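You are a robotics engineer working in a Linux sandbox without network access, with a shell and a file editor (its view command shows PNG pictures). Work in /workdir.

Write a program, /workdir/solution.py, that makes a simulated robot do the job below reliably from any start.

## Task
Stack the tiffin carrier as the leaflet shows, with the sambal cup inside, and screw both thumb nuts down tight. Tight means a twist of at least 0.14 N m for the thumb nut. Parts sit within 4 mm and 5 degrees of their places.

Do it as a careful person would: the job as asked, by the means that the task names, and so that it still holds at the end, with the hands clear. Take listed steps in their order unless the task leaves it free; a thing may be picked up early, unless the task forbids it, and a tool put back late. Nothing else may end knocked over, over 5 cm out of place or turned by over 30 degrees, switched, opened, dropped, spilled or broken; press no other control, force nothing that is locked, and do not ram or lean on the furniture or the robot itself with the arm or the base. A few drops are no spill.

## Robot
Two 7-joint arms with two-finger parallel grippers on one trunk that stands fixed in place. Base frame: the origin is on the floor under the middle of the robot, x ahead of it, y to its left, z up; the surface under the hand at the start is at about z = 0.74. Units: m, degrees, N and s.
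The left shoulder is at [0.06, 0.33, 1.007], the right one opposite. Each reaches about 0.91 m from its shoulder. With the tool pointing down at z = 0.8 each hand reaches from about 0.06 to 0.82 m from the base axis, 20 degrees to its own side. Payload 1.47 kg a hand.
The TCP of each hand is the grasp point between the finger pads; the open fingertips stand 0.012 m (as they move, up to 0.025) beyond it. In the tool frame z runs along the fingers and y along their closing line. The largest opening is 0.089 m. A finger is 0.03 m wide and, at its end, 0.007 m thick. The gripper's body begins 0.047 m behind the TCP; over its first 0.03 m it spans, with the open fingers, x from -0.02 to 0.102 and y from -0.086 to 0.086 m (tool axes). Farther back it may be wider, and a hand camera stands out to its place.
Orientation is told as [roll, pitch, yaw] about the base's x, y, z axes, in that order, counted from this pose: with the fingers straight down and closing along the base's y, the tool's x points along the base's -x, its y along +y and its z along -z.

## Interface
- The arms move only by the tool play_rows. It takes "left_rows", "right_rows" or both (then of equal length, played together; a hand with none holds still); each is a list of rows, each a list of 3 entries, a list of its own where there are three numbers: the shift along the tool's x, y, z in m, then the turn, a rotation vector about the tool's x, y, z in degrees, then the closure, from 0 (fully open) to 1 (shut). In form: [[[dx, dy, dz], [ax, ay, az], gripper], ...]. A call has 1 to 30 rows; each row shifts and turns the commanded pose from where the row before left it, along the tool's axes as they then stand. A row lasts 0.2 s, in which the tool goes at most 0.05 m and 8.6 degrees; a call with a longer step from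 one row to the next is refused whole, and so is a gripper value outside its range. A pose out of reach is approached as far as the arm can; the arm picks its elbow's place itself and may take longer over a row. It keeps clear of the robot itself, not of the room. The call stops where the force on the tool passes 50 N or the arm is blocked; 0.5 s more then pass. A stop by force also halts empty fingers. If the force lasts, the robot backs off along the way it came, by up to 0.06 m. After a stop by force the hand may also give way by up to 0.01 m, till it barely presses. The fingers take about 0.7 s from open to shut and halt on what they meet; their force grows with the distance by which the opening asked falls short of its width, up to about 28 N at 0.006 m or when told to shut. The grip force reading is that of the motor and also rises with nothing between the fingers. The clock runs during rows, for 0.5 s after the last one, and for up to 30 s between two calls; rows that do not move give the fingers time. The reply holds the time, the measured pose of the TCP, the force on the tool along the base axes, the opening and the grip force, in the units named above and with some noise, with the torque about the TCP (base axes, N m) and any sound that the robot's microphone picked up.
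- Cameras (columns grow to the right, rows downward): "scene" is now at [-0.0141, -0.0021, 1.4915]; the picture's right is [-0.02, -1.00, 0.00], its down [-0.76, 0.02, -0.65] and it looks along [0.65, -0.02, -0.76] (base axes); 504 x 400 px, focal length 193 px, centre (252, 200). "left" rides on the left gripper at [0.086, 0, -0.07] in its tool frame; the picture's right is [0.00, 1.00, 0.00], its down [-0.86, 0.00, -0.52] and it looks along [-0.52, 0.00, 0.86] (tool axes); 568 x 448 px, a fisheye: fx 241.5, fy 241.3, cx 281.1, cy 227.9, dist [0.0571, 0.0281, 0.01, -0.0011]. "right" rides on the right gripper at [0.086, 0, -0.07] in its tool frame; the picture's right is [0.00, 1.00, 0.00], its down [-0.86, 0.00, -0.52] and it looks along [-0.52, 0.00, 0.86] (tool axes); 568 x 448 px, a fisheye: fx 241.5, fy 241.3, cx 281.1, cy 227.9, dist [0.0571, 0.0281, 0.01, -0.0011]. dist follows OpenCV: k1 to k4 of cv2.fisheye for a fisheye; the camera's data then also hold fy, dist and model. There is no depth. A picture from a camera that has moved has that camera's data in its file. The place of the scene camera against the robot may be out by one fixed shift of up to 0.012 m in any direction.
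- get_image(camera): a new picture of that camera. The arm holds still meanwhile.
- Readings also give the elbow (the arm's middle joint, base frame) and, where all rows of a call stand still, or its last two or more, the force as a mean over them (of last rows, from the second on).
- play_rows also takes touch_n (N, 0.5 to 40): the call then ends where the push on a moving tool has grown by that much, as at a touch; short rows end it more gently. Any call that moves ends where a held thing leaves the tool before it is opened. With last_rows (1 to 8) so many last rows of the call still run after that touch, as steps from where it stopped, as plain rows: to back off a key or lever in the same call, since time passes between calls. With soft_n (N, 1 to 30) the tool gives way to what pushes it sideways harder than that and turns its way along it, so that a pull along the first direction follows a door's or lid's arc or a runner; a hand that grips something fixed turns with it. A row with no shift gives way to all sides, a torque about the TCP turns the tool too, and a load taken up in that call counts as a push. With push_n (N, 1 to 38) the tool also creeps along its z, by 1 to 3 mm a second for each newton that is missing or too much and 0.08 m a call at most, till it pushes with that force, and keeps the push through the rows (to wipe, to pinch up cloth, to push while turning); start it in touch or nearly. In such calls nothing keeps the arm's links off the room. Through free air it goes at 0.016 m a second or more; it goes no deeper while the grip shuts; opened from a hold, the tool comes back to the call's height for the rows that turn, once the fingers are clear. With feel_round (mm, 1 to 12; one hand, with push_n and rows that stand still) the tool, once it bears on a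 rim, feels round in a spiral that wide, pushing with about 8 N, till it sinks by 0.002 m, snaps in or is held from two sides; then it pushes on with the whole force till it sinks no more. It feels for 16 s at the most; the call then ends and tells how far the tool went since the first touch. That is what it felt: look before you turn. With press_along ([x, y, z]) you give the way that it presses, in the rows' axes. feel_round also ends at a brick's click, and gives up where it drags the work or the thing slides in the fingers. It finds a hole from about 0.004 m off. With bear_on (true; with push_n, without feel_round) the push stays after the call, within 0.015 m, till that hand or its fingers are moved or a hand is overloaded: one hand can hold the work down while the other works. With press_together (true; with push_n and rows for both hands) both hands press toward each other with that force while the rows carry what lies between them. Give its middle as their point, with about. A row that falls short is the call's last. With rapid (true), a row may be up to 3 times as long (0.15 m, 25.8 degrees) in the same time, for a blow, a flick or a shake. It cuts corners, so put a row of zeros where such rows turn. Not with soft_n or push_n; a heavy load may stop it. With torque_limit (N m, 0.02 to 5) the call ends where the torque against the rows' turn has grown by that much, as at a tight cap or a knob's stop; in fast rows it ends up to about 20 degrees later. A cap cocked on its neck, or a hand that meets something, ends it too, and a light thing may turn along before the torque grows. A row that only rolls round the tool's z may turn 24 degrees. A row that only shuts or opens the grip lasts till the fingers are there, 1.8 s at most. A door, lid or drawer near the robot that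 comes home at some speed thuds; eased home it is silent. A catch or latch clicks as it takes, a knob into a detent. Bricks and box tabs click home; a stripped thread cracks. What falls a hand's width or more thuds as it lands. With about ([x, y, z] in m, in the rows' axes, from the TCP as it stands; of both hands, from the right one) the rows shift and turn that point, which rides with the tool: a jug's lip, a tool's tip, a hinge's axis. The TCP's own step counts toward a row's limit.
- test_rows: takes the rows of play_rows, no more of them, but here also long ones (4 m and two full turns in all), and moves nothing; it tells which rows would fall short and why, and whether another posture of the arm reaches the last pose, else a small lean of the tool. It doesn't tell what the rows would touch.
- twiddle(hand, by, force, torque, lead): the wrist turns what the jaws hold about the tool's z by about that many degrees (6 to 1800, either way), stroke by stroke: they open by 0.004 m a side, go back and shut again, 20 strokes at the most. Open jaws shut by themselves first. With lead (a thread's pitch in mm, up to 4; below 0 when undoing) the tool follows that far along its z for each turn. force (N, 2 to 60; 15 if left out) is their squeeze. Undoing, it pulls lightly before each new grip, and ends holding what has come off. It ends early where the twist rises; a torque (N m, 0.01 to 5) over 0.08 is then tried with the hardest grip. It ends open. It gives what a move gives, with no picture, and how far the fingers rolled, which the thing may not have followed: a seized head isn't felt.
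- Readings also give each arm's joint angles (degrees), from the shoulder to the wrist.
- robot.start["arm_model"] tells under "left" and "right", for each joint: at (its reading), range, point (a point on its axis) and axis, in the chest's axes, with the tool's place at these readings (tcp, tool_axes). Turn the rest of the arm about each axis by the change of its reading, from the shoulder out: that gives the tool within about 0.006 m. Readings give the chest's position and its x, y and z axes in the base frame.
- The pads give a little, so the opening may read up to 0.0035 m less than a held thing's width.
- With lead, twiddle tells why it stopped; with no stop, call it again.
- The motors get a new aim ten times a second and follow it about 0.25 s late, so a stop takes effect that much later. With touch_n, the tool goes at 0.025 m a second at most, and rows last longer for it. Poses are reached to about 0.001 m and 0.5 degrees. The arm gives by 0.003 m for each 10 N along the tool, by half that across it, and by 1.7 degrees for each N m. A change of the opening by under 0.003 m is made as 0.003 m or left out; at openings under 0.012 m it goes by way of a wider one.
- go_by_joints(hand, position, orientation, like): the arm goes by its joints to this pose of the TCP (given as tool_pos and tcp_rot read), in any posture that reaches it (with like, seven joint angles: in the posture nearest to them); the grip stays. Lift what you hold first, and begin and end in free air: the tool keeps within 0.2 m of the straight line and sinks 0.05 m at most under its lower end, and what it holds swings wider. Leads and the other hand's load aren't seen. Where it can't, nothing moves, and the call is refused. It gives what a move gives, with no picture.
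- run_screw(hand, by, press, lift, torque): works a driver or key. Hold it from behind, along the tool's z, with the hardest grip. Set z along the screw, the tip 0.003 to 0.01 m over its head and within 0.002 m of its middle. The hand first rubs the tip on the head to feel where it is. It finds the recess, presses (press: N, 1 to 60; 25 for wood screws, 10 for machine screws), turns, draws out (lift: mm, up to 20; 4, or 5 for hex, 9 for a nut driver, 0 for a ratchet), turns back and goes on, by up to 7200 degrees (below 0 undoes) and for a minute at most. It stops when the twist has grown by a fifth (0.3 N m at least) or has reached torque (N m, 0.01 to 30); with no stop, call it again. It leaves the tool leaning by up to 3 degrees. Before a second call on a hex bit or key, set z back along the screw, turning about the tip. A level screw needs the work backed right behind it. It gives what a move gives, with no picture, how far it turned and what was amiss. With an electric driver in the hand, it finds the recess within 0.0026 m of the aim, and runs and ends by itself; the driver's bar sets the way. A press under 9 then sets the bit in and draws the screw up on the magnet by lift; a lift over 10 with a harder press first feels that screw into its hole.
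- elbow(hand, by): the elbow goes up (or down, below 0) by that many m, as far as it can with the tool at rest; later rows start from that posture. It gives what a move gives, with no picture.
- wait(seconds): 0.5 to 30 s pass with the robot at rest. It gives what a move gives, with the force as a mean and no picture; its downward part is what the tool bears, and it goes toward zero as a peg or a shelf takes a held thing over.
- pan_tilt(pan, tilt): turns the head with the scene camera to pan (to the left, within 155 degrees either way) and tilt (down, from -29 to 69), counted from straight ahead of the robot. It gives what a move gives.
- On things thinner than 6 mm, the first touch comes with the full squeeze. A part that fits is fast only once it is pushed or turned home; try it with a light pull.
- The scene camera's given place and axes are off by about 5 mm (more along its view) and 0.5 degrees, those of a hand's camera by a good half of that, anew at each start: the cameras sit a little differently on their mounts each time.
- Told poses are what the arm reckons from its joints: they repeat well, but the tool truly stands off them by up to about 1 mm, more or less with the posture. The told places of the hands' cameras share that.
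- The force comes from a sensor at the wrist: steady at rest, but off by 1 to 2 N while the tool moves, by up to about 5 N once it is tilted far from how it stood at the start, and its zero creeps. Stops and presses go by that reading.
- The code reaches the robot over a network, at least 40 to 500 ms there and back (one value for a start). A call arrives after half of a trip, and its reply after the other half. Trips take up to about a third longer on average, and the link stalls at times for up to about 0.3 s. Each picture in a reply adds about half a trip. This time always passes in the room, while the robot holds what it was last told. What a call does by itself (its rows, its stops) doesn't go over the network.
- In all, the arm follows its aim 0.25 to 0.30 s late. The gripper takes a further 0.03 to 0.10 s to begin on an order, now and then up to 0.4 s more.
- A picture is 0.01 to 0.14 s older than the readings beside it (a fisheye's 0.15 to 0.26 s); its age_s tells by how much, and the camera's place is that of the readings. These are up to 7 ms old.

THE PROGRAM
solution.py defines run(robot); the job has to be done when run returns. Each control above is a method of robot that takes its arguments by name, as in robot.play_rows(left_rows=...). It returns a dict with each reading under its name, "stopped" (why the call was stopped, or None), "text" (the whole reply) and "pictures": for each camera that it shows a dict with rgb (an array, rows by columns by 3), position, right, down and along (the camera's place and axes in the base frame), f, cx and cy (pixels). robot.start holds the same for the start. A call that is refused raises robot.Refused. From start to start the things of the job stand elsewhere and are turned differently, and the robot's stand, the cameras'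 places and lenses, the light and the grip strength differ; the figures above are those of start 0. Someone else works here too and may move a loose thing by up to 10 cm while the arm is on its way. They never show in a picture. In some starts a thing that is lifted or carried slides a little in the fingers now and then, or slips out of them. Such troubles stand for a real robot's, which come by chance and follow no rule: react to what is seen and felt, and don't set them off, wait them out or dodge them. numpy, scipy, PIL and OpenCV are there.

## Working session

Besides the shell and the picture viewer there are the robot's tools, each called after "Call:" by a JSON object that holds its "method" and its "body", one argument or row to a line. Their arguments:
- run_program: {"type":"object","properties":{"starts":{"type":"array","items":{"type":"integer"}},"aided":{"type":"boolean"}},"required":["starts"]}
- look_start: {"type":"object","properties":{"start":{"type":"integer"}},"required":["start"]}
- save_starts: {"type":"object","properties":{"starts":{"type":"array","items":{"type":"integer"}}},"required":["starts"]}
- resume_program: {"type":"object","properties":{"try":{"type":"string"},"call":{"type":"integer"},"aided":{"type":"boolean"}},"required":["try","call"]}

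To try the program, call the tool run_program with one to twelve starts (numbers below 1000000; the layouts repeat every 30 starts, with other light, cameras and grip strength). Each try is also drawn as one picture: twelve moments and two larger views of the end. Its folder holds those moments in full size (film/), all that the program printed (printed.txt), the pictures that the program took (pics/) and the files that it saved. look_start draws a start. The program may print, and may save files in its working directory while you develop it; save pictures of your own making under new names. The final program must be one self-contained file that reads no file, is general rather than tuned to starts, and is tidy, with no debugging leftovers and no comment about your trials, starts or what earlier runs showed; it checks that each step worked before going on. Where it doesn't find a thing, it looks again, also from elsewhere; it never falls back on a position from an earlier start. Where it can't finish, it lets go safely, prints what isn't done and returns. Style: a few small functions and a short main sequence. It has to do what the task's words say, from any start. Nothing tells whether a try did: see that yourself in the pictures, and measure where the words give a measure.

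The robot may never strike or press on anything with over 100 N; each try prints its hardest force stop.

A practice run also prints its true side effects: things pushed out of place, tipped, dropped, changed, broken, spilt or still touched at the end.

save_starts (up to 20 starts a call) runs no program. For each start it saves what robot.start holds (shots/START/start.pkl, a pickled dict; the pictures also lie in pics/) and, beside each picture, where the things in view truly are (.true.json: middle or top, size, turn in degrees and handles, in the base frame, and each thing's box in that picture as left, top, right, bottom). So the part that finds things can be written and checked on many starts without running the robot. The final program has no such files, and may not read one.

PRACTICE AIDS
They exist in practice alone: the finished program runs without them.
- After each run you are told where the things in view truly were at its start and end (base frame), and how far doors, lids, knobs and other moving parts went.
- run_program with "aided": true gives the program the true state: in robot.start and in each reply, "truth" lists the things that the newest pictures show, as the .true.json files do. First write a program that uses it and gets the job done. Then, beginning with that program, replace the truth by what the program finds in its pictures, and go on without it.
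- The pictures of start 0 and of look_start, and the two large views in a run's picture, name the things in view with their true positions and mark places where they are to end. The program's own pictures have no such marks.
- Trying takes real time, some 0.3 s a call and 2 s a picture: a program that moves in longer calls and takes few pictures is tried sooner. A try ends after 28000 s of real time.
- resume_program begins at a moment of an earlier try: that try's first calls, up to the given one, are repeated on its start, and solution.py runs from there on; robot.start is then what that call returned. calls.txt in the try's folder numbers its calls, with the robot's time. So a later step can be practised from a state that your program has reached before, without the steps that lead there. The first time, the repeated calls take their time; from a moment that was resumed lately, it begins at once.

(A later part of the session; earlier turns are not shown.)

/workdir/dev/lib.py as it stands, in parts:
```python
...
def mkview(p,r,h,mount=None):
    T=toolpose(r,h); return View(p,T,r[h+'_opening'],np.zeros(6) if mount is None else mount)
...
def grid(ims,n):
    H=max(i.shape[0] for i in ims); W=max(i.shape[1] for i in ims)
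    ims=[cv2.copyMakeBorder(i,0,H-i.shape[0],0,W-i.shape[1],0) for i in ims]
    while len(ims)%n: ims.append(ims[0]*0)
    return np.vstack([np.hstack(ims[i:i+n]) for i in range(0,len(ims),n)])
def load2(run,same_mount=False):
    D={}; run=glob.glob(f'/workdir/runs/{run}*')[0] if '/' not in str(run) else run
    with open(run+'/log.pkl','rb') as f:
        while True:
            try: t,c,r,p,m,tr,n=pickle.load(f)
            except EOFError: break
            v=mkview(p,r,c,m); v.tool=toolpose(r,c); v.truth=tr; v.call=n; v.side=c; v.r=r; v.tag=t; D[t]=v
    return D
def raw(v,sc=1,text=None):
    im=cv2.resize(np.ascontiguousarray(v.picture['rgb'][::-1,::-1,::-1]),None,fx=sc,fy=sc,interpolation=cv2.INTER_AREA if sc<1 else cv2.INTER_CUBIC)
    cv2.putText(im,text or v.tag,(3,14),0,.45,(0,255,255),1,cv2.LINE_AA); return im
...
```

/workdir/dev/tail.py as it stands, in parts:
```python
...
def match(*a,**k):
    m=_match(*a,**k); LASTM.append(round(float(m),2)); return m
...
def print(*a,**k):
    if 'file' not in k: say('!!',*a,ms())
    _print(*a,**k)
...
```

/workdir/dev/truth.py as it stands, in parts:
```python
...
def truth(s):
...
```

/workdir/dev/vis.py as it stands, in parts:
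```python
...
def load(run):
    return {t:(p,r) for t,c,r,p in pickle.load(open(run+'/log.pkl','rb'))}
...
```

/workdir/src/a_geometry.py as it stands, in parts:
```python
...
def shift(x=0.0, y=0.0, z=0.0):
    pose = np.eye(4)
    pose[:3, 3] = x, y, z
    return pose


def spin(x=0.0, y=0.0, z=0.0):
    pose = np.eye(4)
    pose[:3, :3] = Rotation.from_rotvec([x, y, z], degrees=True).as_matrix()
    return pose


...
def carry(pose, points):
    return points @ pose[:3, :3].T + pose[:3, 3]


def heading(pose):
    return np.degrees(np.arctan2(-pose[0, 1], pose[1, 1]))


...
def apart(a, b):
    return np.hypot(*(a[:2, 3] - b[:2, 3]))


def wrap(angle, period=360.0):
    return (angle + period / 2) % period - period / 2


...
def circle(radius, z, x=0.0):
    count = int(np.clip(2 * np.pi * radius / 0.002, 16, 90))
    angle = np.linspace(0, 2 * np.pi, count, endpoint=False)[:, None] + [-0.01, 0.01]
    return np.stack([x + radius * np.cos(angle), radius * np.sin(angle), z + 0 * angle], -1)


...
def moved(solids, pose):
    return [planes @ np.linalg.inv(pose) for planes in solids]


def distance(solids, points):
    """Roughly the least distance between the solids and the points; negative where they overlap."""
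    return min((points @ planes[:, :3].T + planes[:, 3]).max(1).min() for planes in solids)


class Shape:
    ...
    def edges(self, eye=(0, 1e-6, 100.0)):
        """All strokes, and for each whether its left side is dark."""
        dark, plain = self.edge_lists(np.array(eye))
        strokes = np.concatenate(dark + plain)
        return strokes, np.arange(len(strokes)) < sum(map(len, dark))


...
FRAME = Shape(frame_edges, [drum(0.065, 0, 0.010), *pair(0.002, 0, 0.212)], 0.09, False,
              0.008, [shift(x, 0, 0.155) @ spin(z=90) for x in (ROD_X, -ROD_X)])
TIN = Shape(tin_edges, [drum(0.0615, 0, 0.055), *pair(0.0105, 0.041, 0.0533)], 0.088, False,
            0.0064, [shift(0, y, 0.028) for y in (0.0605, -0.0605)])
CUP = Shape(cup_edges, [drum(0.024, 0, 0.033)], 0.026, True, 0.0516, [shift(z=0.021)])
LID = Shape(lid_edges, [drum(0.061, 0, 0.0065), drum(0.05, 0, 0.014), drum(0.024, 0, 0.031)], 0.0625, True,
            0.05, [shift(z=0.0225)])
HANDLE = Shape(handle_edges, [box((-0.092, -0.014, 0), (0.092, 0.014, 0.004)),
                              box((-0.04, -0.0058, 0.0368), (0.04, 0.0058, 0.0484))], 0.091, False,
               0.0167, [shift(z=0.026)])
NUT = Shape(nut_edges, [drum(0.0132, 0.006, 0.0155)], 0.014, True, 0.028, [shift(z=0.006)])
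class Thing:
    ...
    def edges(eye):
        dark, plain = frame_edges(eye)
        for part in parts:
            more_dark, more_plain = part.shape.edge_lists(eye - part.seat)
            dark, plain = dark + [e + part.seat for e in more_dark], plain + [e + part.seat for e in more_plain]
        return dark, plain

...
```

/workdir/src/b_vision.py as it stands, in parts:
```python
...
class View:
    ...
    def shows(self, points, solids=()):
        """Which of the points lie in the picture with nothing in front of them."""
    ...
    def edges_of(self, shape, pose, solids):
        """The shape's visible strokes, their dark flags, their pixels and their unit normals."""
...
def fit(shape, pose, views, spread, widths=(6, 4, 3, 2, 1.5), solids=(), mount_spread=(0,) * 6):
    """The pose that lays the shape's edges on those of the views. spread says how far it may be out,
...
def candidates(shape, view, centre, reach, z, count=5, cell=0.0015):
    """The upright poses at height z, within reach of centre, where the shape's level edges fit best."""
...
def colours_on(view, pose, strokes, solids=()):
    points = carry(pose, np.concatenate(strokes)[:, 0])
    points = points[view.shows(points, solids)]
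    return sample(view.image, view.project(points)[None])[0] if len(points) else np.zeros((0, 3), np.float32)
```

```bash
cd /workdir && cat src/e_task.py dev/harness.py dev/tail.py dev/mk.sh dev/lib.py dev/t9.py
```

```text
# ---------------------------------------------------------------- handling

HOVER = 0.06
TIGHT = 0.25
PITCH = 0.001


def gap_for(shape):
    """The opening with which the fingers go round a thing."""
    return shape.width + (0.016 if shape.width > 0.04 else 0.024)


def strain(arm, tool, rise, opening, obstacles):
    """How awkward this pose of the hand is; above 100 the arm cannot take it."""
    slack, twist = min(arm.slack(tool), arm.slack(raised(tool, rise))), abs(arm.twist(tool))
    if slack < 0.005 or twist > 155:
        return 1000
    room = distance(gripper_solids(opening) + [CAMERA_SOLID], carry(np.linalg.inv(tool), obstacles))
    return 1000 * max(0, 0.015 - room) + 200 * max(0, 0.02 - slack) + twist / 100


def plan_grasp(bench, arms, thing, goals, rise, leans):
    """The easiest way to take the thing to one of the goals: an arm, its pose in the thing's axes, the goal."""
    shape, plans = thing.shape, []
    obstacles = np.concatenate([other.points() for other in bench.others(thing)] + [np.zeros((1, 3))])
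    for arm, hold, turn, lean in itertools.product(arms, shape.holds, shape.turns, leans):
        grasp = hold @ turn @ DOWN @ spin(y=lean) @ shift(z=-fingertips(shape.width))
        cost = abs(lean) / 2 + strain(arm, thing.pose @ grasp, HOVER, gap_for(shape), obstacles)
        if cost < 100:
            plans += [(cost + strain(arm, goal @ grasp, rise, gap_for(shape), obstacles), arm, grasp, goal)
                      for goal in goals]
    cost, *plan = min(plans, key=lambda entry: entry[0], default=(1000,))
    if cost > 100:
        raise Failed(f"the {thing.name} is out of reach")
    return plan


def take(bench, arm, thing, grasp):
    """Looks at the thing once more from close by, and grips it."""
    bench.make_way(arm)
    arm.travel(raised(thing.pose @ grasp, HOVER))
    expected, shape = thing.pose, thing.shape
    if not recognise(bench, thing, arm.look(), expected[:2, 3], 0.02):
        raise Lost(thing)
    if shape.is_round:
        thing.pose = shift(*thing.pose[:3, 3]) @ spin(z=heading(expected))
    arm.grip(gap_for(shape))
    arm.move(raised(thing.pose @ grasp, 0.04))
    arm.trim(raised(thing.pose @ grasp, 0.04))
    if arm.feel_down(thing.pose @ grasp):
        raise Lost(thing)
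    arm.grip(0)
    if abs(arm.read("opening") - shape.width) > 0.003:
        raise Lost(thing)
    arm.load = thing, arm.pose()
    return np.linalg.inv(arm.pose()) @ thing.pose


def measure_in_hand(arm, part, held):
    """The part's pose in the tool's axes, corrected by a new picture."""
    view, shape = arm.look(), part.shape
    spread = [0.004, 0.0015, 0.004, 2, 4, 2 if shape is TIN else 0.2]
    pose = fit(shape, arm.pose() @ held, [view], spread, (12, 9, 6, 4, 3, 2, 1.5))
    if abs(arm.read("opening") - shape.width) > 0.003 or match(shape, pose, [view]) < 0.7 * CLEAR:
        raise Failed(f"the {part.name} does not sit right in the fingers")
    return np.linalg.inv(arm.pose()) @ pose


def release(arm, opening, rise):
    arm.load = None
    arm.grip(opening)
    arm.go(arm.within_reach(raised(arm.pose(), rise)), stride=0.02)
    arm.grip(FULL_OPENING)


def let_go(arm):
    """Sets down whatever the hand holds where it was taken, and lifts the hand clear."""
    if arm.load and arm.read("opening") > 0.003:
        thing, taken = arm.load
        if apart(arm.pose(), taken) > 0.01:
            arm.travel(raised(taken, HOVER))
        arm.feel_down(raised(taken, -0.01))
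    if arm.closure > 0:
        release(arm, min(FULL_OPENING, max(0.03, arm.read("opening") + 0.014)), HOVER)


def lower(arm, part, held, seat):
    """Lowers the held part into its seat by touch, feeling round for it if it lands too high."""
    goal = seat @ np.linalg.inv(held)
    hover = raised(goal, part.entry - part.seat[2])
    arm.move(hover)
    arm.trim(hover)
    for feeling in (False, True):
        if feeling:
            down = arm.pose()[2, :3] * -1
            arm.play([np.zeros(6)] * 5, push_n=6, feel_round=4, press_along=down.tolist())
            goal = raised(arm.pose(), goal[2, 3] - arm.pose()[2, 3])
        if arm.pose()[2, 3] - goal[2, 3] > 0.001:
            arm.feel_down(raised(goal, -0.006))
        if arm.pose()[2, 3] - goal[2, 3] < 0.0035:
            return True
    arm.move(raised(arm.pose(), hover[2, 3] - arm.pose()[2, 3]))
    return False


def check_seated(bench, arm, part):
    views = inspect(bench, arm)
    seat = bench.seat(part)
    part.pose = fit(part.shape, seat, views, [0.003, 0.003, 0.004, 2, 2, 0 if part.shape.is_round else 2])
    off = step_between(seat, part.pose)
    if match(part.shape, part.pose, views) < 0.7 * CLEAR or np.linalg.norm(off[:3]) > 0.004 or tilt(part.pose) > 4:
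        raise Failed(f"the {part.name} does not sit in its place")


def stack(bench, part):
    arm = bench.arm_for(part)
    if arm is not bench.last_arm:
        inspect(bench, arm)
    rise = part.entry - part.seat[2]
    _, grasp, seat = plan_grasp(bench, [arm], part, [bench.seat(part) @ turn for turn in part.shape.turns],
                                rise, (0, 8, 16))
    held = take(bench, arm, part, grasp)
    arm.move(raised(arm.pose(), 0.03))
    held = measure_in_hand(arm, part, held)
    arm.travel(raised(seat, rise + 0.01) @ np.linalg.inv(held))
    if not any(lower(arm, part, measure_in_hand(arm, part, held), seat) for _ in range(2)):
        raise Failed(f"the {part.name} does not go into its place")
    release(arm, gap_for(part.shape) - 0.004, max(rise, 0.04))
    bench.stacked.append(part)
    bench.frame.shape, bench.last_arm = assembly(bench.stacked), arm
    check_seated(bench, arm, part)


def screw_down(bench, nut):
    """Turns the nut down its thread until the wrist feels the twist of a tight nut."""
    arm = max(bench.arms, key=lambda arm: arm.slack(nut.pose @ DOWN) + 0.05 * (arm is bench.last_arm))
    if arm is not bench.last_arm:
        check_seated(bench, arm, nut)
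        bench.last_arm = arm
    start = bench.seat(nut) @ NUT.holds[0] @ DOWN @ shift(z=-fingertips(NUT.width))
    start[:2, 3] = nut.pose[:2, 3]
    start = spin_about(start, min((60, 240), key=lambda yaw: abs(arm.twist(spin_about(start, yaw - 60)))))
    arm.travel(raised(start, 0.04))
    arm.grip(NUT.width + 0.013)
    arm.trim(raised(start, 0.04))
    if arm.feel_down(start):
        raise Failed(f"the fingers do not go round the {nut.name}")
    turns = 0
    while turns < 10:
        arm.trim(shift(*arm.pose()[:2, 3] - start[:2, 3], -PITCH * min(turns, 6)) @ start)
        arm.reading = arm.robot.twiddle(hand=arm.side, by=720, lead=1000 * PITCH, torque=TIGHT, force=15)
        turns += arm.reading["fingers rolled"] / 360
        if arm.reading["stopped"]:
            break
    tight = "torque asked for" in (arm.reading["stopped"] or "")
    release(arm, NUT.width + 0.013, 0.04)
    nut.seat[2] = 0.198
    bench.frame.shape = assembly(bench.stacked)
    check_seated(bench, arm, nut)
    if not tight:
        raise Failed(f"the {nut.name} does not get tight")


def spin_about(pose, yaw):
    return shift(*pose[:3, 3]) @ spin(z=yaw) @ shift(*-pose[:3, 3]) @ pose


def ease(bench, pose):
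    """The least slack that the arms have for their work on a frame at this pose."""
    needs = [(bench.arm_for(part), part.seat[0]) for part in bench.loose()]
    return min(arm.slack(pose @ shift(x, 0, 0.26) @ DOWN) for arm, x in needs)


def work_spot(bench):
    """The handiest pose for the frame in the lane between the trays, no nearer than the small parts stand."""
    here = bench.frame.pose
    large = np.array([part.pose[1, 3] for part in bench.parts if part.shape in (TIN, LID)])
    lane = (large[large > here[1, 3]].min() + large[large < here[1, 3]].max()) / 2
    front = np.median([part.pose[0, 3] for part in bench.loose() if part.shape not in (TIN, LID)])
    obstacles = np.concatenate([part.points() for part in bench.loose()])[:, :2]
    spots = [shift(x, y, TABLE) @ spin(z=yaw)
             for x in np.arange(front, max(front, here[0, 3]) + 0.005, 0.01)
             for y in lane + np.linspace(-0.04, 0.04, 9) for yaw in heading(here) + np.arange(-90, 91, 10)
             if abs(y - lane) + FRAME.radius * abs(np.sin(np.radians(yaw))) < 0.114
             and np.hypot(*(obstacles - [x, y]).T).min() > FRAME.radius + 0.015]
    return max([here] + spots, key=lambda spot: min(ease(bench, spot), 0.03) - 0.02 * apart(spot, here)
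               - 2e-5 * abs(step_between(here, spot)[5]))


def draw_near(bench):
    """Lifts the frame by a rod and sets it where both hands can work above it."""
    frame = bench.frame
    if ease(bench, frame.pose) > 0.015:
        return
    goal = work_spot(bench)
    arm, grasp, _ = plan_grasp(bench, bench.arms, frame, [goal], HOVER, range(0, 41, 8))
    take(bench, arm, frame, grasp)
    start, way = frame.pose, step_between(frame.pose, goal)
    for share in np.linspace(0, 1, 5):
        frame.pose = start @ nudge(way * share)
        arm.load = frame, frame.pose @ grasp
        arm.move(raised(frame.pose @ grasp, 0.012))
    let_go(arm)


def attempt(bench, step, *arguments):
    for tries_left in range(3, -1, -1):
        try:
            return step(bench, *arguments)
        except Failed as trouble:
            print(f"{step.__name__}: {trouble}")
            for arm in bench.arms:
                let_go(arm)
            if not tries_left:
                raise
            if isinstance(trouble, Lost):
                search(bench, [trouble.thing])


def run(robot):
    bench = Bench(robot)
    try:
        search(bench, [bench.frame] + sorted(bench.loose(), key=lambda part: -part.shape.radius))
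        attempt(bench, draw_near)
        for arm in bench.arms:
            attempt(bench, calibrate, arm)
        for part in bench.parts:
            attempt(bench, stack, part)
        for nut in bench.nuts:
            attempt(bench, stack, nut)
            screw_down(bench, nut)
        print("The carrier is stacked and both thumb nuts are tight.")
    except Failed as trouble:
        print(f"Not done: {trouble}")
    bench.make_way(None)

# ================= dev harness
import pickle
np.set_printoptions(precision=4,suppress=True,linewidth=200)
LOG=[]; TAG=['']; NCALL=[0]
class Spy:
    def __init__(s,r): s._r=r; s.start=r.start; s.Refused=r.Refused; s.truth=r.start.get('truth'); s.f=open('trace.txt','w')
    def __getattr__(s,n):
        def call(**k):
            NCALL[0]+=1
            try: r=getattr(s._r,n)(**k)
            except Exception as e:
                s.f.write(f'{NCALL[0]} {n} REFUSED {e}\n'); s.f.flush(); raise
            if r.get('truth'): s.truth=r['truth']
            h='left' if 'left_rows' in k or k.get('hand')=='left' else 'right' if 'right_rows' in k or k.get('hand')=='right' else getattr(s,'h','left')
            s.h=h
            o={a:b for a,b in k.items() if not a.endswith('_rows')}
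            if h+'_tool_pos' in r:
                s.f.write(f"{NCALL[0]} {n} {h[0]} n={len(k.get(h+'_rows',[]))} {o} t={r['time']} p={r[h+'_tool_pos']} r={r[h+'_tcp_rot']} F={r[h+'_wrist_force']} T={r[h+'_wrist_torque']} o={r[h+'_opening']} g={r[h+'_gripper_force']} J={r[h+'_joint angles']} e={r[h+'_elbow']} {r['stopped'] or ''}\n")
                extra=[l for l in r['text'].split('\n') if not l.startswith(('left_','right_','time','chest','head'))]
                if extra: s.f.write('      | '+' | '.join(extra)[:600]+'\n')
            else: s.f.write(f'{NCALL[0]} {n} {o}\n')
            s.f.flush(); return r
        return call
_look=Arm.look
def _spy_look(self,tag=None):
    v=_look(self); n=len(LOG); tag=tag or f'{n}{TAG[0]}'; LOG.append(tag); v.tag=tag
    with open('log.pkl','ab') as f: pickle.dump((tag,self.side,{k:x for k,x in self.reading.items() if k not in('pictures','arm_model')},v.picture,self.mount.copy(),self.robot.truth,NCALL[0]),f)
    return v
Arm.look=_spy_look
def P(T): return '(%.1f %.1f %.1f y%.1f t%.1f)'%(*(T[:3,3]*1000),heading(T),tilt(T))
def show(a,tag=''): print('#%d'%NCALL[0],tag,P(a.pose()),'F',a.read('wrist_force'),'T',a.read('wrist_torque'),'o',a.read('opening'),a.reading['stopped'] or '')
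def true_pose(robot,name,near=None):
    L=[t for t in robot.truth or [] if t['name'].startswith(name)]
    if not L: return None
    t=min(L,key=lambda t:np.hypot(*(np.array(t['centre'][:2])-near[:2,3]))) if near is not None else L[0]
    return shift(*t['centre'][:2],t['foot_top_z'][0])@spin(z=t['yaw'])
NAMES={'frame':'carrier frame','green tin':'green','yellow tin':'yellow','red tin':'red','sambal cup':'sambal','lid':'tiffin lid','handle':'carrying','first thumb nut':'thumb','second thumb nut':'thumb'}
DEV=open('dev.txt','w'); SPY=[None]
def say(*a): print('#%d'%NCALL[0],*a,file=DEV,flush=True)
def err(th,pose=None):
    pose=th.pose if pose is None else pose
    T=true_pose(SPY[0],NAMES[th.name],pose) if pose is not None else None
    if T is None: return ''
    return 'err(%.1f %.1f %.1f y%.1f)'%(*((pose-T)[:3,3]*1000),0 if th.shape.is_round else wrap(heading(pose)-heading(T),180))
def wrapfn(name,after,before=None):
    f=globals()[name]
    def g(*a,**k):
        if before: before(*a)
        r=f(*a,**k); after(r,*a); return r
    g.__name__=name; globals()[name]=g
_match=match; LASTM=[]
def match(*a,**k):
    m=_match(*a,**k); LASTM.append(round(float(m),2)); return m
def ms(): m=list(LASTM); LASTM.clear(); return m[-6:]
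def settag(t): TAG[0]=t
wrapfn('recognise',lambda r,b,th,v,*a: say(' see',th.name,v.tag,r,P(th.pose) if r else '',err(th) if r else '',ms()))
wrapfn('calibrate',lambda r,b,a: say('cal',a.side,(a.mount*[1e3,1e3,1e3,1,1,1]).round(2),P(b.frame.pose),err(b.frame),ms()),lambda *a:settag('cal'))
wrapfn('inspect',lambda r,b,a: say(' inspect',a.side,P(b.frame.pose),err(b.frame),ms()),lambda *a:settag('insp'))
wrapfn('search',lambda r,*a: None,lambda *a:settag('search'))
wrapfn('take',lambda r,b,a,th,g: say(' took',th.name,a.side,'lean%.0f'%tilt(g),a.read('opening')),lambda *a:settag('take'))
wrapfn('measure_in_hand',lambda r,a,p,h: say(' inhand',LOG[-1],(step_between(h,r)*[1e3,1e3,1e3,1,1,1]).round(1),err(p,a.pose()@r),ms()),lambda *a:settag('hand'))
wrapfn('lower',lambda r,a,p,h,s: say(' lower',r,(step_between(s,a.pose()@h)*[1e3,1e3,1e3,1,1,1]).round(1),a.read('wrist_force')))
wrapfn('check_seated',lambda r,b,a,p: say('seated',p.name,(step_between(b.seat(p),p.pose)*[1e3,1e3,1e3,1,1,1]).round(1),ms(),'t',a.reading['time']))
_print=print
def print(*a,**k):
    if 'file' not in k: say('!!',*a,ms())
    _print(*a,**k)
_run=run
def run(robot):
    SPY[0]=Spy(robot)
    try: _run(SPY[0])
    except Exception:
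        import traceback; say(traceback.format_exc()); raise
#!/bin/bash
cd /workdir; cat "$@" > solution.py; python3 -c "import ast;ast.parse(open('solution.py').read())"; wc -l solution.py
import glob,pickle,json,time,sys
exec(open('/workdir/src/a_geometry.py').read()); exec(open('/workdir/src/b_vision.py').read())
np.set_printoptions(precision=4,suppress=True,linewidth=200)
def toolpose(r,h):
    T=shift(*r[h+'_tool_pos']); T[:3,:3]=Rotation.from_euler('xyz',r[h+'_tcp_rot'],degrees=True).as_matrix(); return T@DOWN
def mkview(p,r,h,mount=None):
    T=toolpose(r,h); return View(p,T,r[h+'_opening'],np.zeros(6) if mount is None else mount)
def loadlog(run,mounts=None):
    mounts=mounts or {'left':np.zeros(6),'right':np.zeros(6)}
    return {t:mkview(p,r,c,mounts[c]) for t,c,r,p in pickle.load(open(run+'/log.pkl','rb')) if c!='scene'}
def draw(v,items,size=500,crop=True,solids=(),text=''):
    S=[v.edges_of(s,T,solids) for s,T in items]; uv=np.concatenate([s[2] for s in S]+[np.zeros((0,2))]); dk=np.concatenate([s[1] for s in S]+[np.zeros(0,bool)])
    lo,hi=(np.maximum(uv.min(0)-14,0),np.minimum(uv.max(0)+14,[567,447])) if crop and len(uv) else (np.zeros(2),np.array([567,447.]))
    sc=size/max(hi-lo); A=np.array([[-sc,0,sc*hi[0]],[0,-sc,sc*hi[1]]])
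    im=cv2.warpAffine(np.ascontiguousarray(v.picture['rgb'][:,:,::-1]),A,(size,size if crop else int(size*448/568)),flags=cv2.INTER_CUBIC)
    for q,d in zip((hi-uv)*sc,dk): cv2.circle(im,(int(q[0]*16),int(q[1]*16)),13,(0,0,255) if d else (255,0,255),-1,cv2.LINE_AA,4)
    cv2.putText(im,text,(3,14),0,.45,(0,255,255),1,cv2.LINE_AA); return im
def grid(ims,n):
    H=max(i.shape[0] for i in ims); W=max(i.shape[1] for i in ims)
    ims=[cv2.copyMakeBorder(i,0,H-i.shape[0],0,W-i.shape[1],0) for i in ims]
    while len(ims)%n: ims.append(ims[0]*0)
    return np.vstack([np.hstack(ims[i:i+n]) for i in range(0,len(ims),n)])
def load2(run,same_mount=False):
    D={}; run=glob.glob(f'/workdir/runs/{run}*')[0] if '/' not in str(run) else run
    with open(run+'/log.pkl','rb') as f:
        while True:
            try: t,c,r,p,m,tr,n=pickle.load(f)
            except EOFError: break
            v=mkview(p,r,c,m); v.tool=toolpose(r,c); v.truth=tr; v.call=n; v.side=c; v.r=r; v.tag=t; D[t]=v
    return D
def raw(v,sc=1,text=None):
    im=cv2.resize(np.ascontiguousarray(v.picture['rgb'][::-1,::-1,::-1]),None,fx=sc,fy=sc,interpolation=cv2.INTER_AREA if sc<1 else cv2.INTER_CUBIC)
    cv2.putText(im,text or v.tag,(3,14),0,.45,(0,255,255),1,cv2.LINE_AA); return im
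def P(T): return '(%.1f %.1f %.1f y%.1f t%.1f)'%(*(T[:3,3]*1000),heading(T),tilt(T))
from lib import *
from truth import truth
from multiprocessing import Pool
SH={'carrier frame':FRAME,'green tiffin tin':TIN,'yellow tiffin tin':TIN,'red tiffin tin':TIN,'tiffin lid':LID,'carrying handle':HANDLE,'sambal cup':CUP}
tp=lambda t: shift(*t['centre'][:2],t['foot_top_z'][0])@spin(z=t['yaw'])
def views():
    for s in (1,21,6):
        for k,v in load2(f'011_start{s}').items(): yield s,k,v
    for s in range(30):
        st=pickle.load(open(f'/workdir/shots/{s}/start.pkl','rb'))
        for h in ('left','right'): yield s,h,mkview(st['pictures'][h],st,h)
V=list(views())
def job(i):
    s,k,v=V[i]; T=truth(s); th=[(sh,tp(T[n])) for n,sh in SH.items()]+[(NUT,tp(t)) for t in T['nuts']]; out=[]
    order=[FRAME,TIN,LID,HANDLE,CUP,NUT]
    for j,sh in enumerate(order):
        so=[p for a,b in th if order.index(a)<j for p in moved(a.solids,b)]
        c=np.array([.65,np.clip(v.told[1,3],-.2,.2)]); got=[]
        for p in candidates(sh,v,c,.33,.743,8 if sh is NUT else 5):
            p=fit(sh,p,[v],[.004,.004,.002,0,0,0 if sh.is_round else 3],solids=so); m=match(sh,p,[v],so)
            d=[apart(p,b) if a is sh else 9 for a,b in th]; r=0
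            if sh is NUT:
                top,ar=(colours_on(v,p,[circle(*q)],so) for q in ((.009,.016),(.028,0))); r=np.median(top)/np.median(ar) if len(top) and len(ar) else 9
            ok=min(d)<.018
            if ok: got.append(int(np.argmin(d)))
            out.append((j,ok,m,r,s,k,*p[:2,3]))
        for n,(a,b) in enumerate(th):
            if a is sh and n not in got and abs(b[:2,3]-c).max()<.32:
                al=[p for q,(a2,b2) in enumerate(th) if q!=n for p in moved(a2.solids,b2)]
                pts=carry(b,sh.edges()[0][:,0]); vis=v.shows(pts,al).mean()
                if vis>.9: out.append((j,None,0,0,s,k,*b[:2,3]))
    return out
if __name__=='__main__':
    with Pool(2) as p: R=sum(p.map(job,range(len(V))),[])
    pickle.dump(R,open('det.pkl','wb'))
    for j,n in enumerate('frame tin lid handle cup nut'.split()):
        t=np.array([r[2] for r in R if r[0]==j and r[1]==True]); f=sorted([r for r in R if r[0]==j and r[1]==False],key=lambda r:-r[2])
        print(n,'true',len(t),np.percentile(t,[0,5,25,50,90]).round(2),'missed',[(r[4],r[5]) for r in R if r[0]==j and r[1] is None])
        print('    false',[(round(r[2],2),round(r[3],1),r[4],r[5][:2],round(r[6],2),round(r[7],2)) for r in f[:7]])
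    print('nut ratio',np.percentile([r[3] for r in R if r[0]==5 and r[1]==True],[0,50,80,90,95,100]))
```

```bash
cd /workdir/dev && cat sl.py truth.py t8.py && ls ../runs ../shots | head -80 && python3 -c "
from lib import *
ims=[]
for s in (1,21,6):
    D=load2(f'011_start{s}'); print(s,list(D))
    for k in list(D)[:2]: ims.append(raw(D[k],1))
cv2.imwrite('../view/a.png',grid(ims,2))
"
```

```text
from lib import *
D=load2(sys.argv[1])
if len(sys.argv)<3: print([(k,v.call) for k,v in D.items()]); sys.exit()
cv2.imwrite('/workdir/view/a.png',grid([raw(D[k],float(sys.argv[3])) for k in sys.argv[2].split(',')],int(sys.argv[4])))
import json,glob,pickle
def truth(s):
    T={}; 
    for f in sorted(glob.glob(f'/workdir/shots/{s}/pics/*.true.json')):
        for t in json.load(open(f))['things']:
            n=t['name']
            if n=='thumb nut':
                L=T.setdefault('nuts',[])
                if not any(abs(t['centre'][0]-o['centre'][0])+abs(t['centre'][1]-o['centre'][1])<.005 for o in L): L.append(t)
            else: T[n]=t
    return T
if __name__=='__main__':
    for s in range(30):
        T=truth(s); st=pickle.load(open(f'/workdir/shots/{s}/start.pkl','rb'))
        f=lambda n,y=True: ('%4d,%4d'%(T[n]['centre'][0]*1000,T[n]['centre'][1]*1000)+(' %3d'%((T[n]['yaw']+90)%180-90) if y else '')) if n in T else '   ---   '+('    ' if y else '')
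        print('%2d'%s,'F',f('carrier frame'),'G',f('green tiffin tin'),'Y',f('yellow tiffin tin'),'R',f('red tiffin tin'),'C',f('sambal cup',0),'L',f('tiffin lid',0),'H',f('carrying handle'),'N',' '.join('%d,%d'%(n['centre'][0]*1000,n['centre'][1]*1000) for n in T.get('nuts',[])),'| bt',f('beige tray'))
from lib import *
from truth import truth
for s in (1,21,6):
    D=load2(f'011_start{s}'); T=truth(s)
    for k,v in list(D.items())[:5]:
        o=f'{s} {k[:1]}'
        for n in ('green','yellow','red'):
            t=T[n+' tiffin tin']; p=fit(TIN,shift(*t['centre'][:2],.744)@spin(z=t['yaw']),[v],[.004,.004,.002,0,0,2])
            so=moved(TIN.solids,p)
            for m in ('green','yellow','red'):
                if m!=n: u=T[m+' tiffin tin']; so+=moved(TIN.solids,shift(*u['centre'][:2],.744)@spin(z=u['yaw']))
            c=colours_on(v,p,[circle(.0618,z) for z in (.02,.028,.036,.044)],so)
            if len(c)<5: o+=f' | {n[0]} none'+' '*38; continue
            h=np.angle(c@np.exp(2j*np.pi*np.arange(3)/3),deg=True); sat=np.ptp(c,axis=1)/c.max(1); top=sat>=np.percentile(sat,70)
            o+=' | %s m%.2f n%3d sat %.2f %.2f hue %4.0f %4.0f %4.0f'%(n[0],match(TIN,p,[v]),len(c),np.median(sat),np.percentile(sat,85),*np.percentile(h[top],[20,50,80]))
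        print(o)
../runs:
003_start0
004_start0
005_start0
006_start0
007_start0
008_start0
009_start0
010_start0
011_start1
011_start21
011_start6

../shots:
0
1
10
11
12
13
14
15
16
17
18
19
2
20
21
22
23
24
25
26
27
28
29
3
4
5
6
7
8
9
1 ['0search', '1search', '2search', '3search', '4search', '5search', '6search', '7search', '8search', '9search']
21 ['0search', '1search', '2search', '3search', '4search', '5search', '6search', '7search', '8search', '9search']
6 ['0search', '1search', '2search', '3search']
```

View /workdir/view/a.png

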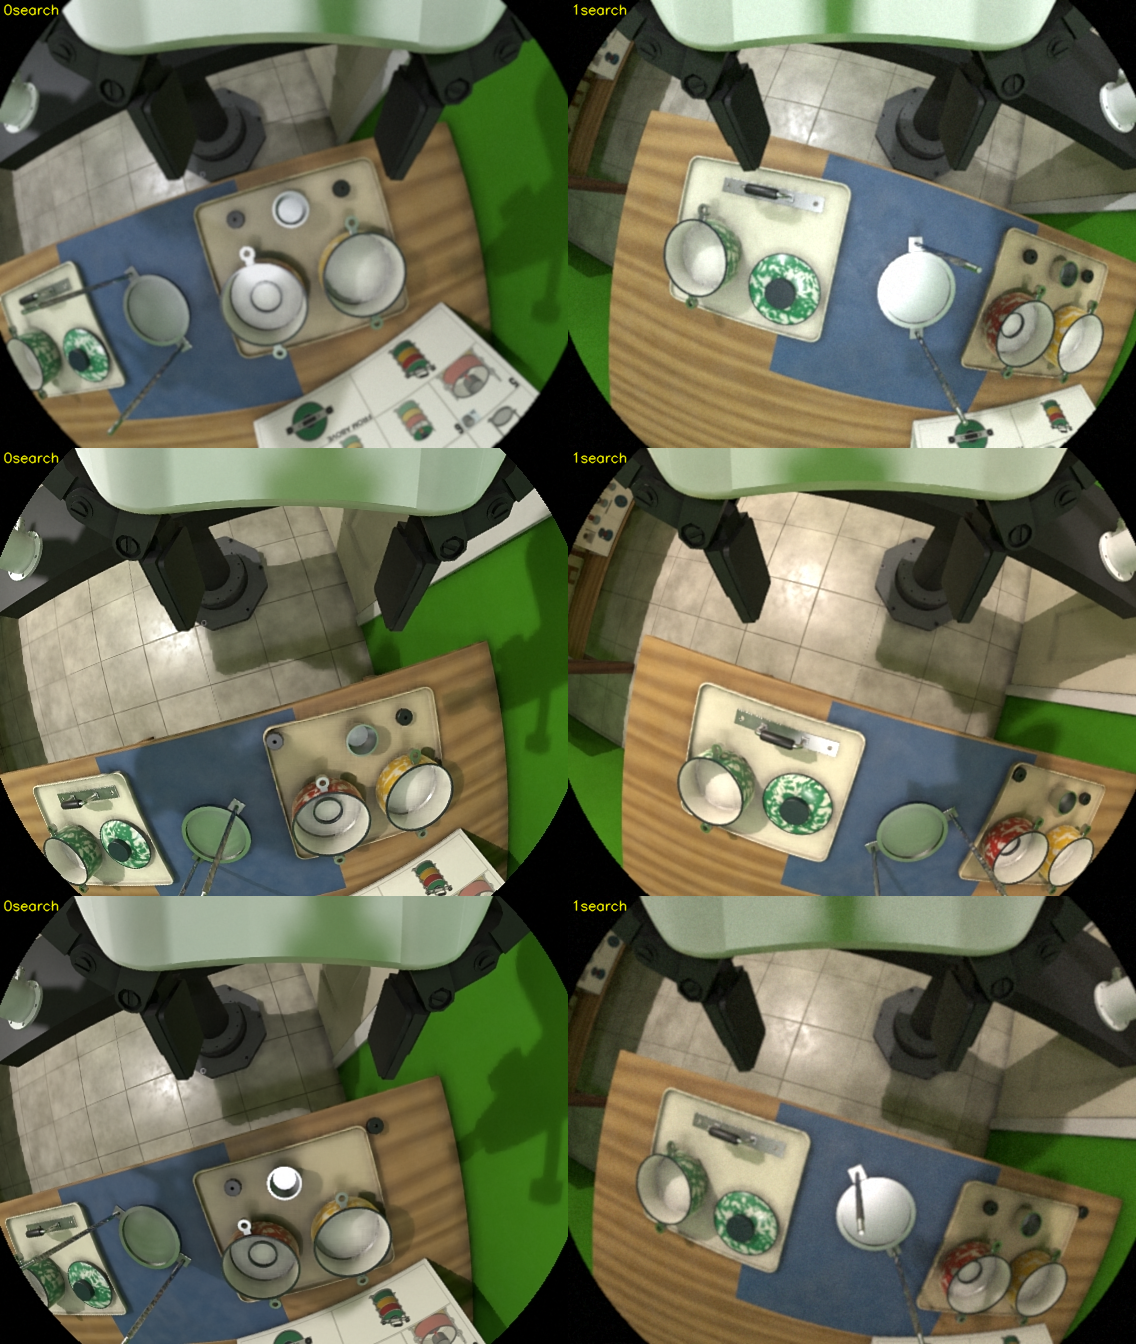

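```bash
cd /workdir/dev && cat > t10.py <<'EOF'
from lib import *
from truth import truth
from multiprocessing import Pool
SH={'carrier frame':FRAME,'green tiffin tin':TIN,'yellow tiffin tin':TIN,'red tiffin tin':TIN,'tiffin lid':LID,'carrying handle':HANDLE,'sambal cup':CUP}
order=[FRAME,TIN,LID,HANDLE,CUP,NUT]
def views():
    for s in (1,21,6):
        for k,v in load2(f'011_start{s}').items(): yield s,k,v
    for s in range(30):
        st=pickle.load(open(f'/workdir/shots/{s}/start.pkl','rb'))
        for h in ('left','right'): yield s,h,mkview(st['pictures'][h],st,h)
V=list(views())
def job(i):
    s,k,v=V[i]; out=[]
    for j,sh in enumerate(order):
        c=np.array([.62,np.clip(v.told[1,3],-.2,.2)])
        for p in candidates(sh,v,c,.33,.743,8 if sh is NUT else 6):
            p=fit(sh,p,[v],[.004,.004,.002,0,0,0 if sh.is_round else 3]); m=match(sh,p,[v])
            n=len(v.edges_of(sh,p,())[0]); b=v.blockers; 
            inside=v.shows(carry(p,sh.edges()[0][:,0])).mean()
            col=None
            if sh is TIN: col=colours_on(v,p,[circle(.0618,z) for z in (.02,.028,.036,.044)],moved(TIN.solids,p))
            out.append((s,k,j,p,m,n,inside,col))
    return out
if __name__=='__main__':
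    with Pool(2) as p: R=sum(p.map(job,range(len(V))),[])
    pickle.dump(R,open('det2.pkl','wb'))
EOF
OMP_NUM_THREADS=1 OPENBLAS_NUM_THREADS=1 timeout 570 python3 t10.py; python3 - <<'EOF'
from lib import *
from truth import truth
for s in (1,21,6):
    T=truth(s); print(s,[n['centre'] for n in T['nuts']])
    for k,v in list(load2(f'011_start{s}').items())[:3]: print('   ',k,[(t['centre'],t['foot_top_z']) for t in v.truth if t['name'].startswith('thumb')])
EOF
```

```text
1 [[0.475, 0.297, 0.752], [0.475, 0.127, 0.752]]
    0search [([0.475, 0.297, 0.752], [0.744, 0.76]), ([0.475, 0.127, 0.752], [0.744, 0.76])]
    1search [([0.475, 0.297, 0.752], [0.744, 0.76]), ([0.475, 0.127, 0.752], [0.744, 0.76])]
    2search [([0.475, 0.297, 0.752], [0.744, 0.76]), ([0.475, 0.127, 0.752], [0.744, 0.76])]
21 [[0.63, 0.365, 0.752], [0.602, 0.148, 0.752]]
    0search [([0.63, 0.365, 0.752], [0.744, 0.76]), ([0.602, 0.148, 0.752], [0.744, 0.76])]
    1search [([0.63, 0.365, 0.752], [0.744, 0.76]), ([0.602, 0.148, 0.752], [0.744, 0.76])]
    2search [([0.63, 0.365, 0.752], [0.744, 0.76]), ([0.602, 0.148, 0.752], [0.744, 0.76])]
6 [[0.555, 0.337, 0.748], [0.585, 0.085, 0.752]]
    0search [([0.555, 0.337, 0.748], [0.74, 0.756]), ([0.585, 0.085, 0.752], [0.744, 0.76])]
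    1search [([0.555, 0.337, 0.748], [0.74, 0.756]), ([0.585, 0.085, 0.752], [0.744, 0.76])]
    2search [([0.555, 0.337, 0.748], [0.74, 0.756]), ([0.585, 0.085, 0.752], [0.744, 0.76])]
```

```bash
cd /workdir/dev && cat > t11.py <<'EOF'
from lib import *
from truth import truth
SH={'carrier frame':FRAME,'green tiffin tin':TIN,'yellow tiffin tin':TIN,'red tiffin tin':TIN,'tiffin lid':LID,'carrying handle':HANDLE,'sambal cup':CUP}
order=[FRAME,TIN,LID,HANDLE,CUP,NUT]; nm='frame tin lid handle cup nut'.split()
tp=lambda t: shift(*t['centre'][:2],t['foot_top_z'][0])@spin(z=t['yaw'])
R=pickle.load(open('det2.pkl','rb'))
groups=[(s,('left','right')) for s in range(30)]+[(s,(f'{2*i}search',f'{2*i+1}search')) for s in (1,21,6) for i in range(5 if s!=6 else 2)]
TS={j:[] for j in range(6)}; FS={j:[] for j in range(6)}; H=[]
for s,ks in groups:
    T=truth(s); th=[(sh,tp(T[n]),n) for n,sh in SH.items()]+[(NUT,tp(t),'nut') for t in T['nuts']]
    C=sorted([r for r in R if r[0]==s and r[1] in ks],key=lambda r:-r[4]*min(1,r[6]/.8))
    need=[1,3,1,1,1,2]; got=[]; msg=''
    for _,k,j,p,m,n,ins,col in C:
        m*=min(1,ins/.8); sh=order[j]
        pts=carry(p,sh.edges()[0][:,0])
        if any(min(distance(moved(order[a].solids,b),pts),distance(moved(sh.solids,p),carry(b,order[a].edges()[0][:,0])))<-.003 or apart(p,b)<.02 for a,b,_ in got): continue
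        d=[apart(p,b) if a is sh else 9 for a,b,_ in th]; ok=min(d)<.018
        if not need[j]:
            if not ok: FS[j].append((round(m,2),s,k[:2],*p[:2,3].round(2)))
            continue
        if m<.42: continue
        need[j]-=1; got.append((j,p,th[int(np.argmin(d))][2]))
        if ok: TS[j].append(m)
        else: msg+=f' WRONG {nm[j]} {m:.2f} n{n} {p[:2,3].round(2)}'
    hs={}
    for j,p,n in got:
        if j==1:
            c=np.concatenate([r[7] for r in C if r[2]==1 and apart(r[3],p)<.02]); z=c@np.exp(2j*np.pi*np.arange(3)/3)/c.max(1)
            hs[n[0]]=np.angle((z*abs(z)**2).sum(),deg=True)
    if len(hs)==3 and 'r' in hs and 'y' in hs and 'g' in hs: H.append([hs['r'],hs['y'],hs['g']])
    if msg or any(need): print(s,ks[0],need,msg)
for j in range(6): print(nm[j],np.percentile(TS[j],[0,5,25,50]).round(2),[tuple(map(lambda x:float(x) if not isinstance(x,str) else x,f)) for f in sorted(FS[j],reverse=True)[:4]])
H=np.array(H); print(np.percentile(H,[0,5,50,95,100],axis=0).round(0),np.diff(H,axis=1).min(0))
EOF
python3 t11.py
```

```text
1 left [0, 1, 0, 0, 0, 0]  WRONG cup 0.67 n152 [0.59 0.14]
2 left [0, 1, 0, 0, 0, 0] 
3 left [0, 1, 0, 0, 0, 0] 
5 left [0, 1, 0, 0, 0, 0] 
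6 left [0, 1, 0, 0, 0, 0] 
8 left [0, 3, 0, 0, 0, 2]  WRONG cup 0.45 n152 [ 0.68 -0.24]
9 left [0, 1, 0, 0, 0, 0] 
11 left [1, 1, 0, 0, 0, 1] 
13 left [0, 1, 0, 0, 0, 0] 
14 left [1, 1, 0, 0, 0, 0] 
15 left [0, 1, 0, 0, 0, 0] 
17 left [0, 1, 0, 0, 0, 0] 
18 left [0, 1, 0, 0, 0, 0] 
19 left [0, 1, 0, 0, 0, 0]  WRONG cup 0.86 n152 [0.59 0.23]
20 left [0, 2, 0, 0, 0, 0]  WRONG cup 0.74 n152 [0.66 0.3 ]
21 left [0, 1, 0, 0, 0, 0] 
22 left [0, 2, 0, 0, 0, 0]  WRONG cup 0.83 n152 [0.66 0.25]
23 left [0, 1, 0, 0, 0, 0] 
24 left [0, 1, 0, 0, 0, 0] 
25 left [0, 1, 0, 0, 0, 0] 
26 left [0, 2, 0, 0, 0, 0]  WRONG cup 0.75 n152 [0.66 0.15]
28 left [0, 0, 0, 0, 0, 1] 
29 left [0, 1, 0, 0, 0, 0] 
1 2search [0, 1, 0, 0, 0, 0]  WRONG cup 0.77 n152 [0.61 0.14]
1 4search [0, 1, 1, 0, 0, 0]  WRONG cup 0.67 n152 [0.61 0.14]
1 6search [0, 0, 0, 0, 0, 1] 
1 8search [0, 1, 0, 0, 0, 0]  WRONG cup 0.75 n152 [0.6  0.14]
21 2search [0, 1, 0, 0, 0, 1]  WRONG cup 0.78 n152 [0.75 0.21]
21 6search [0, 1, 0, 0, 0, 0]  WRONG cup 0.83 n152 [0.75 0.2 ]
frame [0.5  0.54 0.58 0.62] [(0.2, 18.0, 'ri', 0.7, -0.3), (0.2, 1.0, '5s', 0.65, -0.28), (0.18, 21.0, '9s', 0.49, -0.5), (0.17, 25.0, 'ri', 0.7, -0.42)]
tin [0.42 0.49 0.6  0.65] [(0.23, 1.0, '6s', 0.89, 0.35), (0.22, 6.0, '0s', 0.69, 0.24), (0.19, 6.0, '2s', 0.71, 0.27), (0.18, 28.0, 'le', 0.61, 0.12)]
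lid [0.48 0.56 0.67 0.74] [(0.35, 14.0, 'ri', 0.68, -0.13), (0.35, 14.0, 'ri', 0.68, -0.14), (0.31, 1.0, '2s', 0.92, 0.4), (0.31, 1.0, '0s', 0.93, 0.46)]
handle [0.46 0.56 0.63 0.67] [(0.52, 4.0, 'le', 0.43, -0.14), (0.51, 7.0, 'le', 0.43, 0.08), (0.5, 7.0, 'le', 0.43, 0.11), (0.5, 6.0, '2s', 0.5, 0.08)]
cup [0.6  0.61 0.7  0.75] [(0.81, 7.0, 'le', 0.65, 0.2), (0.77, 27.0, 'le', 0.61, 0.19), (0.75, 25.0, 'le', 0.66, 0.2), (0.74, 16.0, 'le', 0.64, 0.3)]
nut [0.48 0.57 0.77 0.81] [(0.42, 6.0, '3s', 0.58, -0.46), (0.42, 1.0, '4s', 0.94, 0.4), (0.36, 25.0, 'ri', 0.53, -0.2), (0.36, 12.0, 'ri', 0.54, -0.46)]
[[ 20.  40.  58.]
 [ 21.  40.  67.]
 [ 24.  45.  91.]
 [ 46.  48. 109.]
 [ 66.  49. 109.]] [-19.2682  12.7651]
```

```bash
cd /workdir/dev && python3 - <<'EOF'
from lib import *
from truth import truth
R=pickle.load(open('det2.pkl','rb'))
for s in (2,3,5,9,13,8):
    T=truth(s)
    for n in ('green','yellow','red'):
        t=T[n+' tiffin tin']; c=shift(*t['centre'])
        print(s,n,t['centre'][:2],[(r[1][0],round(r[4],2),round(r[6],2),round(apart(r[3],c)*1000),round(wrap(heading(r[3])-t['yaw'],180))) for r in R if r[0]==s and r[1] in('left','right') and r[2]==1 and apart(r[3],c)<.04])
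EOF
```

```text
2 green [0.727, -0.316] [('r', np.float64(0.63), np.float64(0.36), 4, -2)]
2 yellow [0.708, 0.386] [('l', np.float64(0.73), np.float64(1.0), 7, 1)]
2 red [0.717, 0.236] [('l', np.float64(0.61), np.float64(1.0), 7, 1), ('r', np.float64(0.52), np.float64(0.53), 6, 22)]
3 green [0.722, -0.415] []
3 yellow [0.712, 0.295] [('l', np.float64(0.66), np.float64(1.0), 1, 0)]
3 red [0.714, 0.145] [('l', np.float64(0.66), np.float64(1.0), 0, 0), ('r', np.float64(0.48), np.float64(0.47), 6, 21)]
5 green [0.695, -0.366] []
5 yellow [0.657, 0.349] [('l', np.float64(0.65), np.float64(0.9), 5, 0)]
5 red [0.659, 0.199] [('l', np.float64(0.67), np.float64(1.0), 5, 0), ('r', np.float64(0.56), np.float64(0.45), 10, 0)]
9 green [0.71, -0.368] []
9 yellow [0.713, 0.347] [('l', np.float64(0.62), np.float64(0.99), 5, 0)]
9 red [0.704, 0.197] [('l', np.float64(0.63), np.float64(0.98), 6, 0)]
13 green [0.71, -0.363] [('r', np.float64(0.64), np.float64(0.46), 1, -2)]
13 yellow [0.708, 0.34] [('l', np.float64(0.65), np.float64(1.0), 2, 0)]
13 red [0.715, 0.19] [('l', np.float64(0.6), np.float64(1.0), 3, -1), ('r', np.float64(0.51), np.float64(0.47), 8, 1)]
8 green [0.739, -0.281] [('r', np.float64(0.37), np.float64(0.49), 7, -36)]
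8 yellow [0.715, 0.445] []
8 red [0.715, 0.295] []
```

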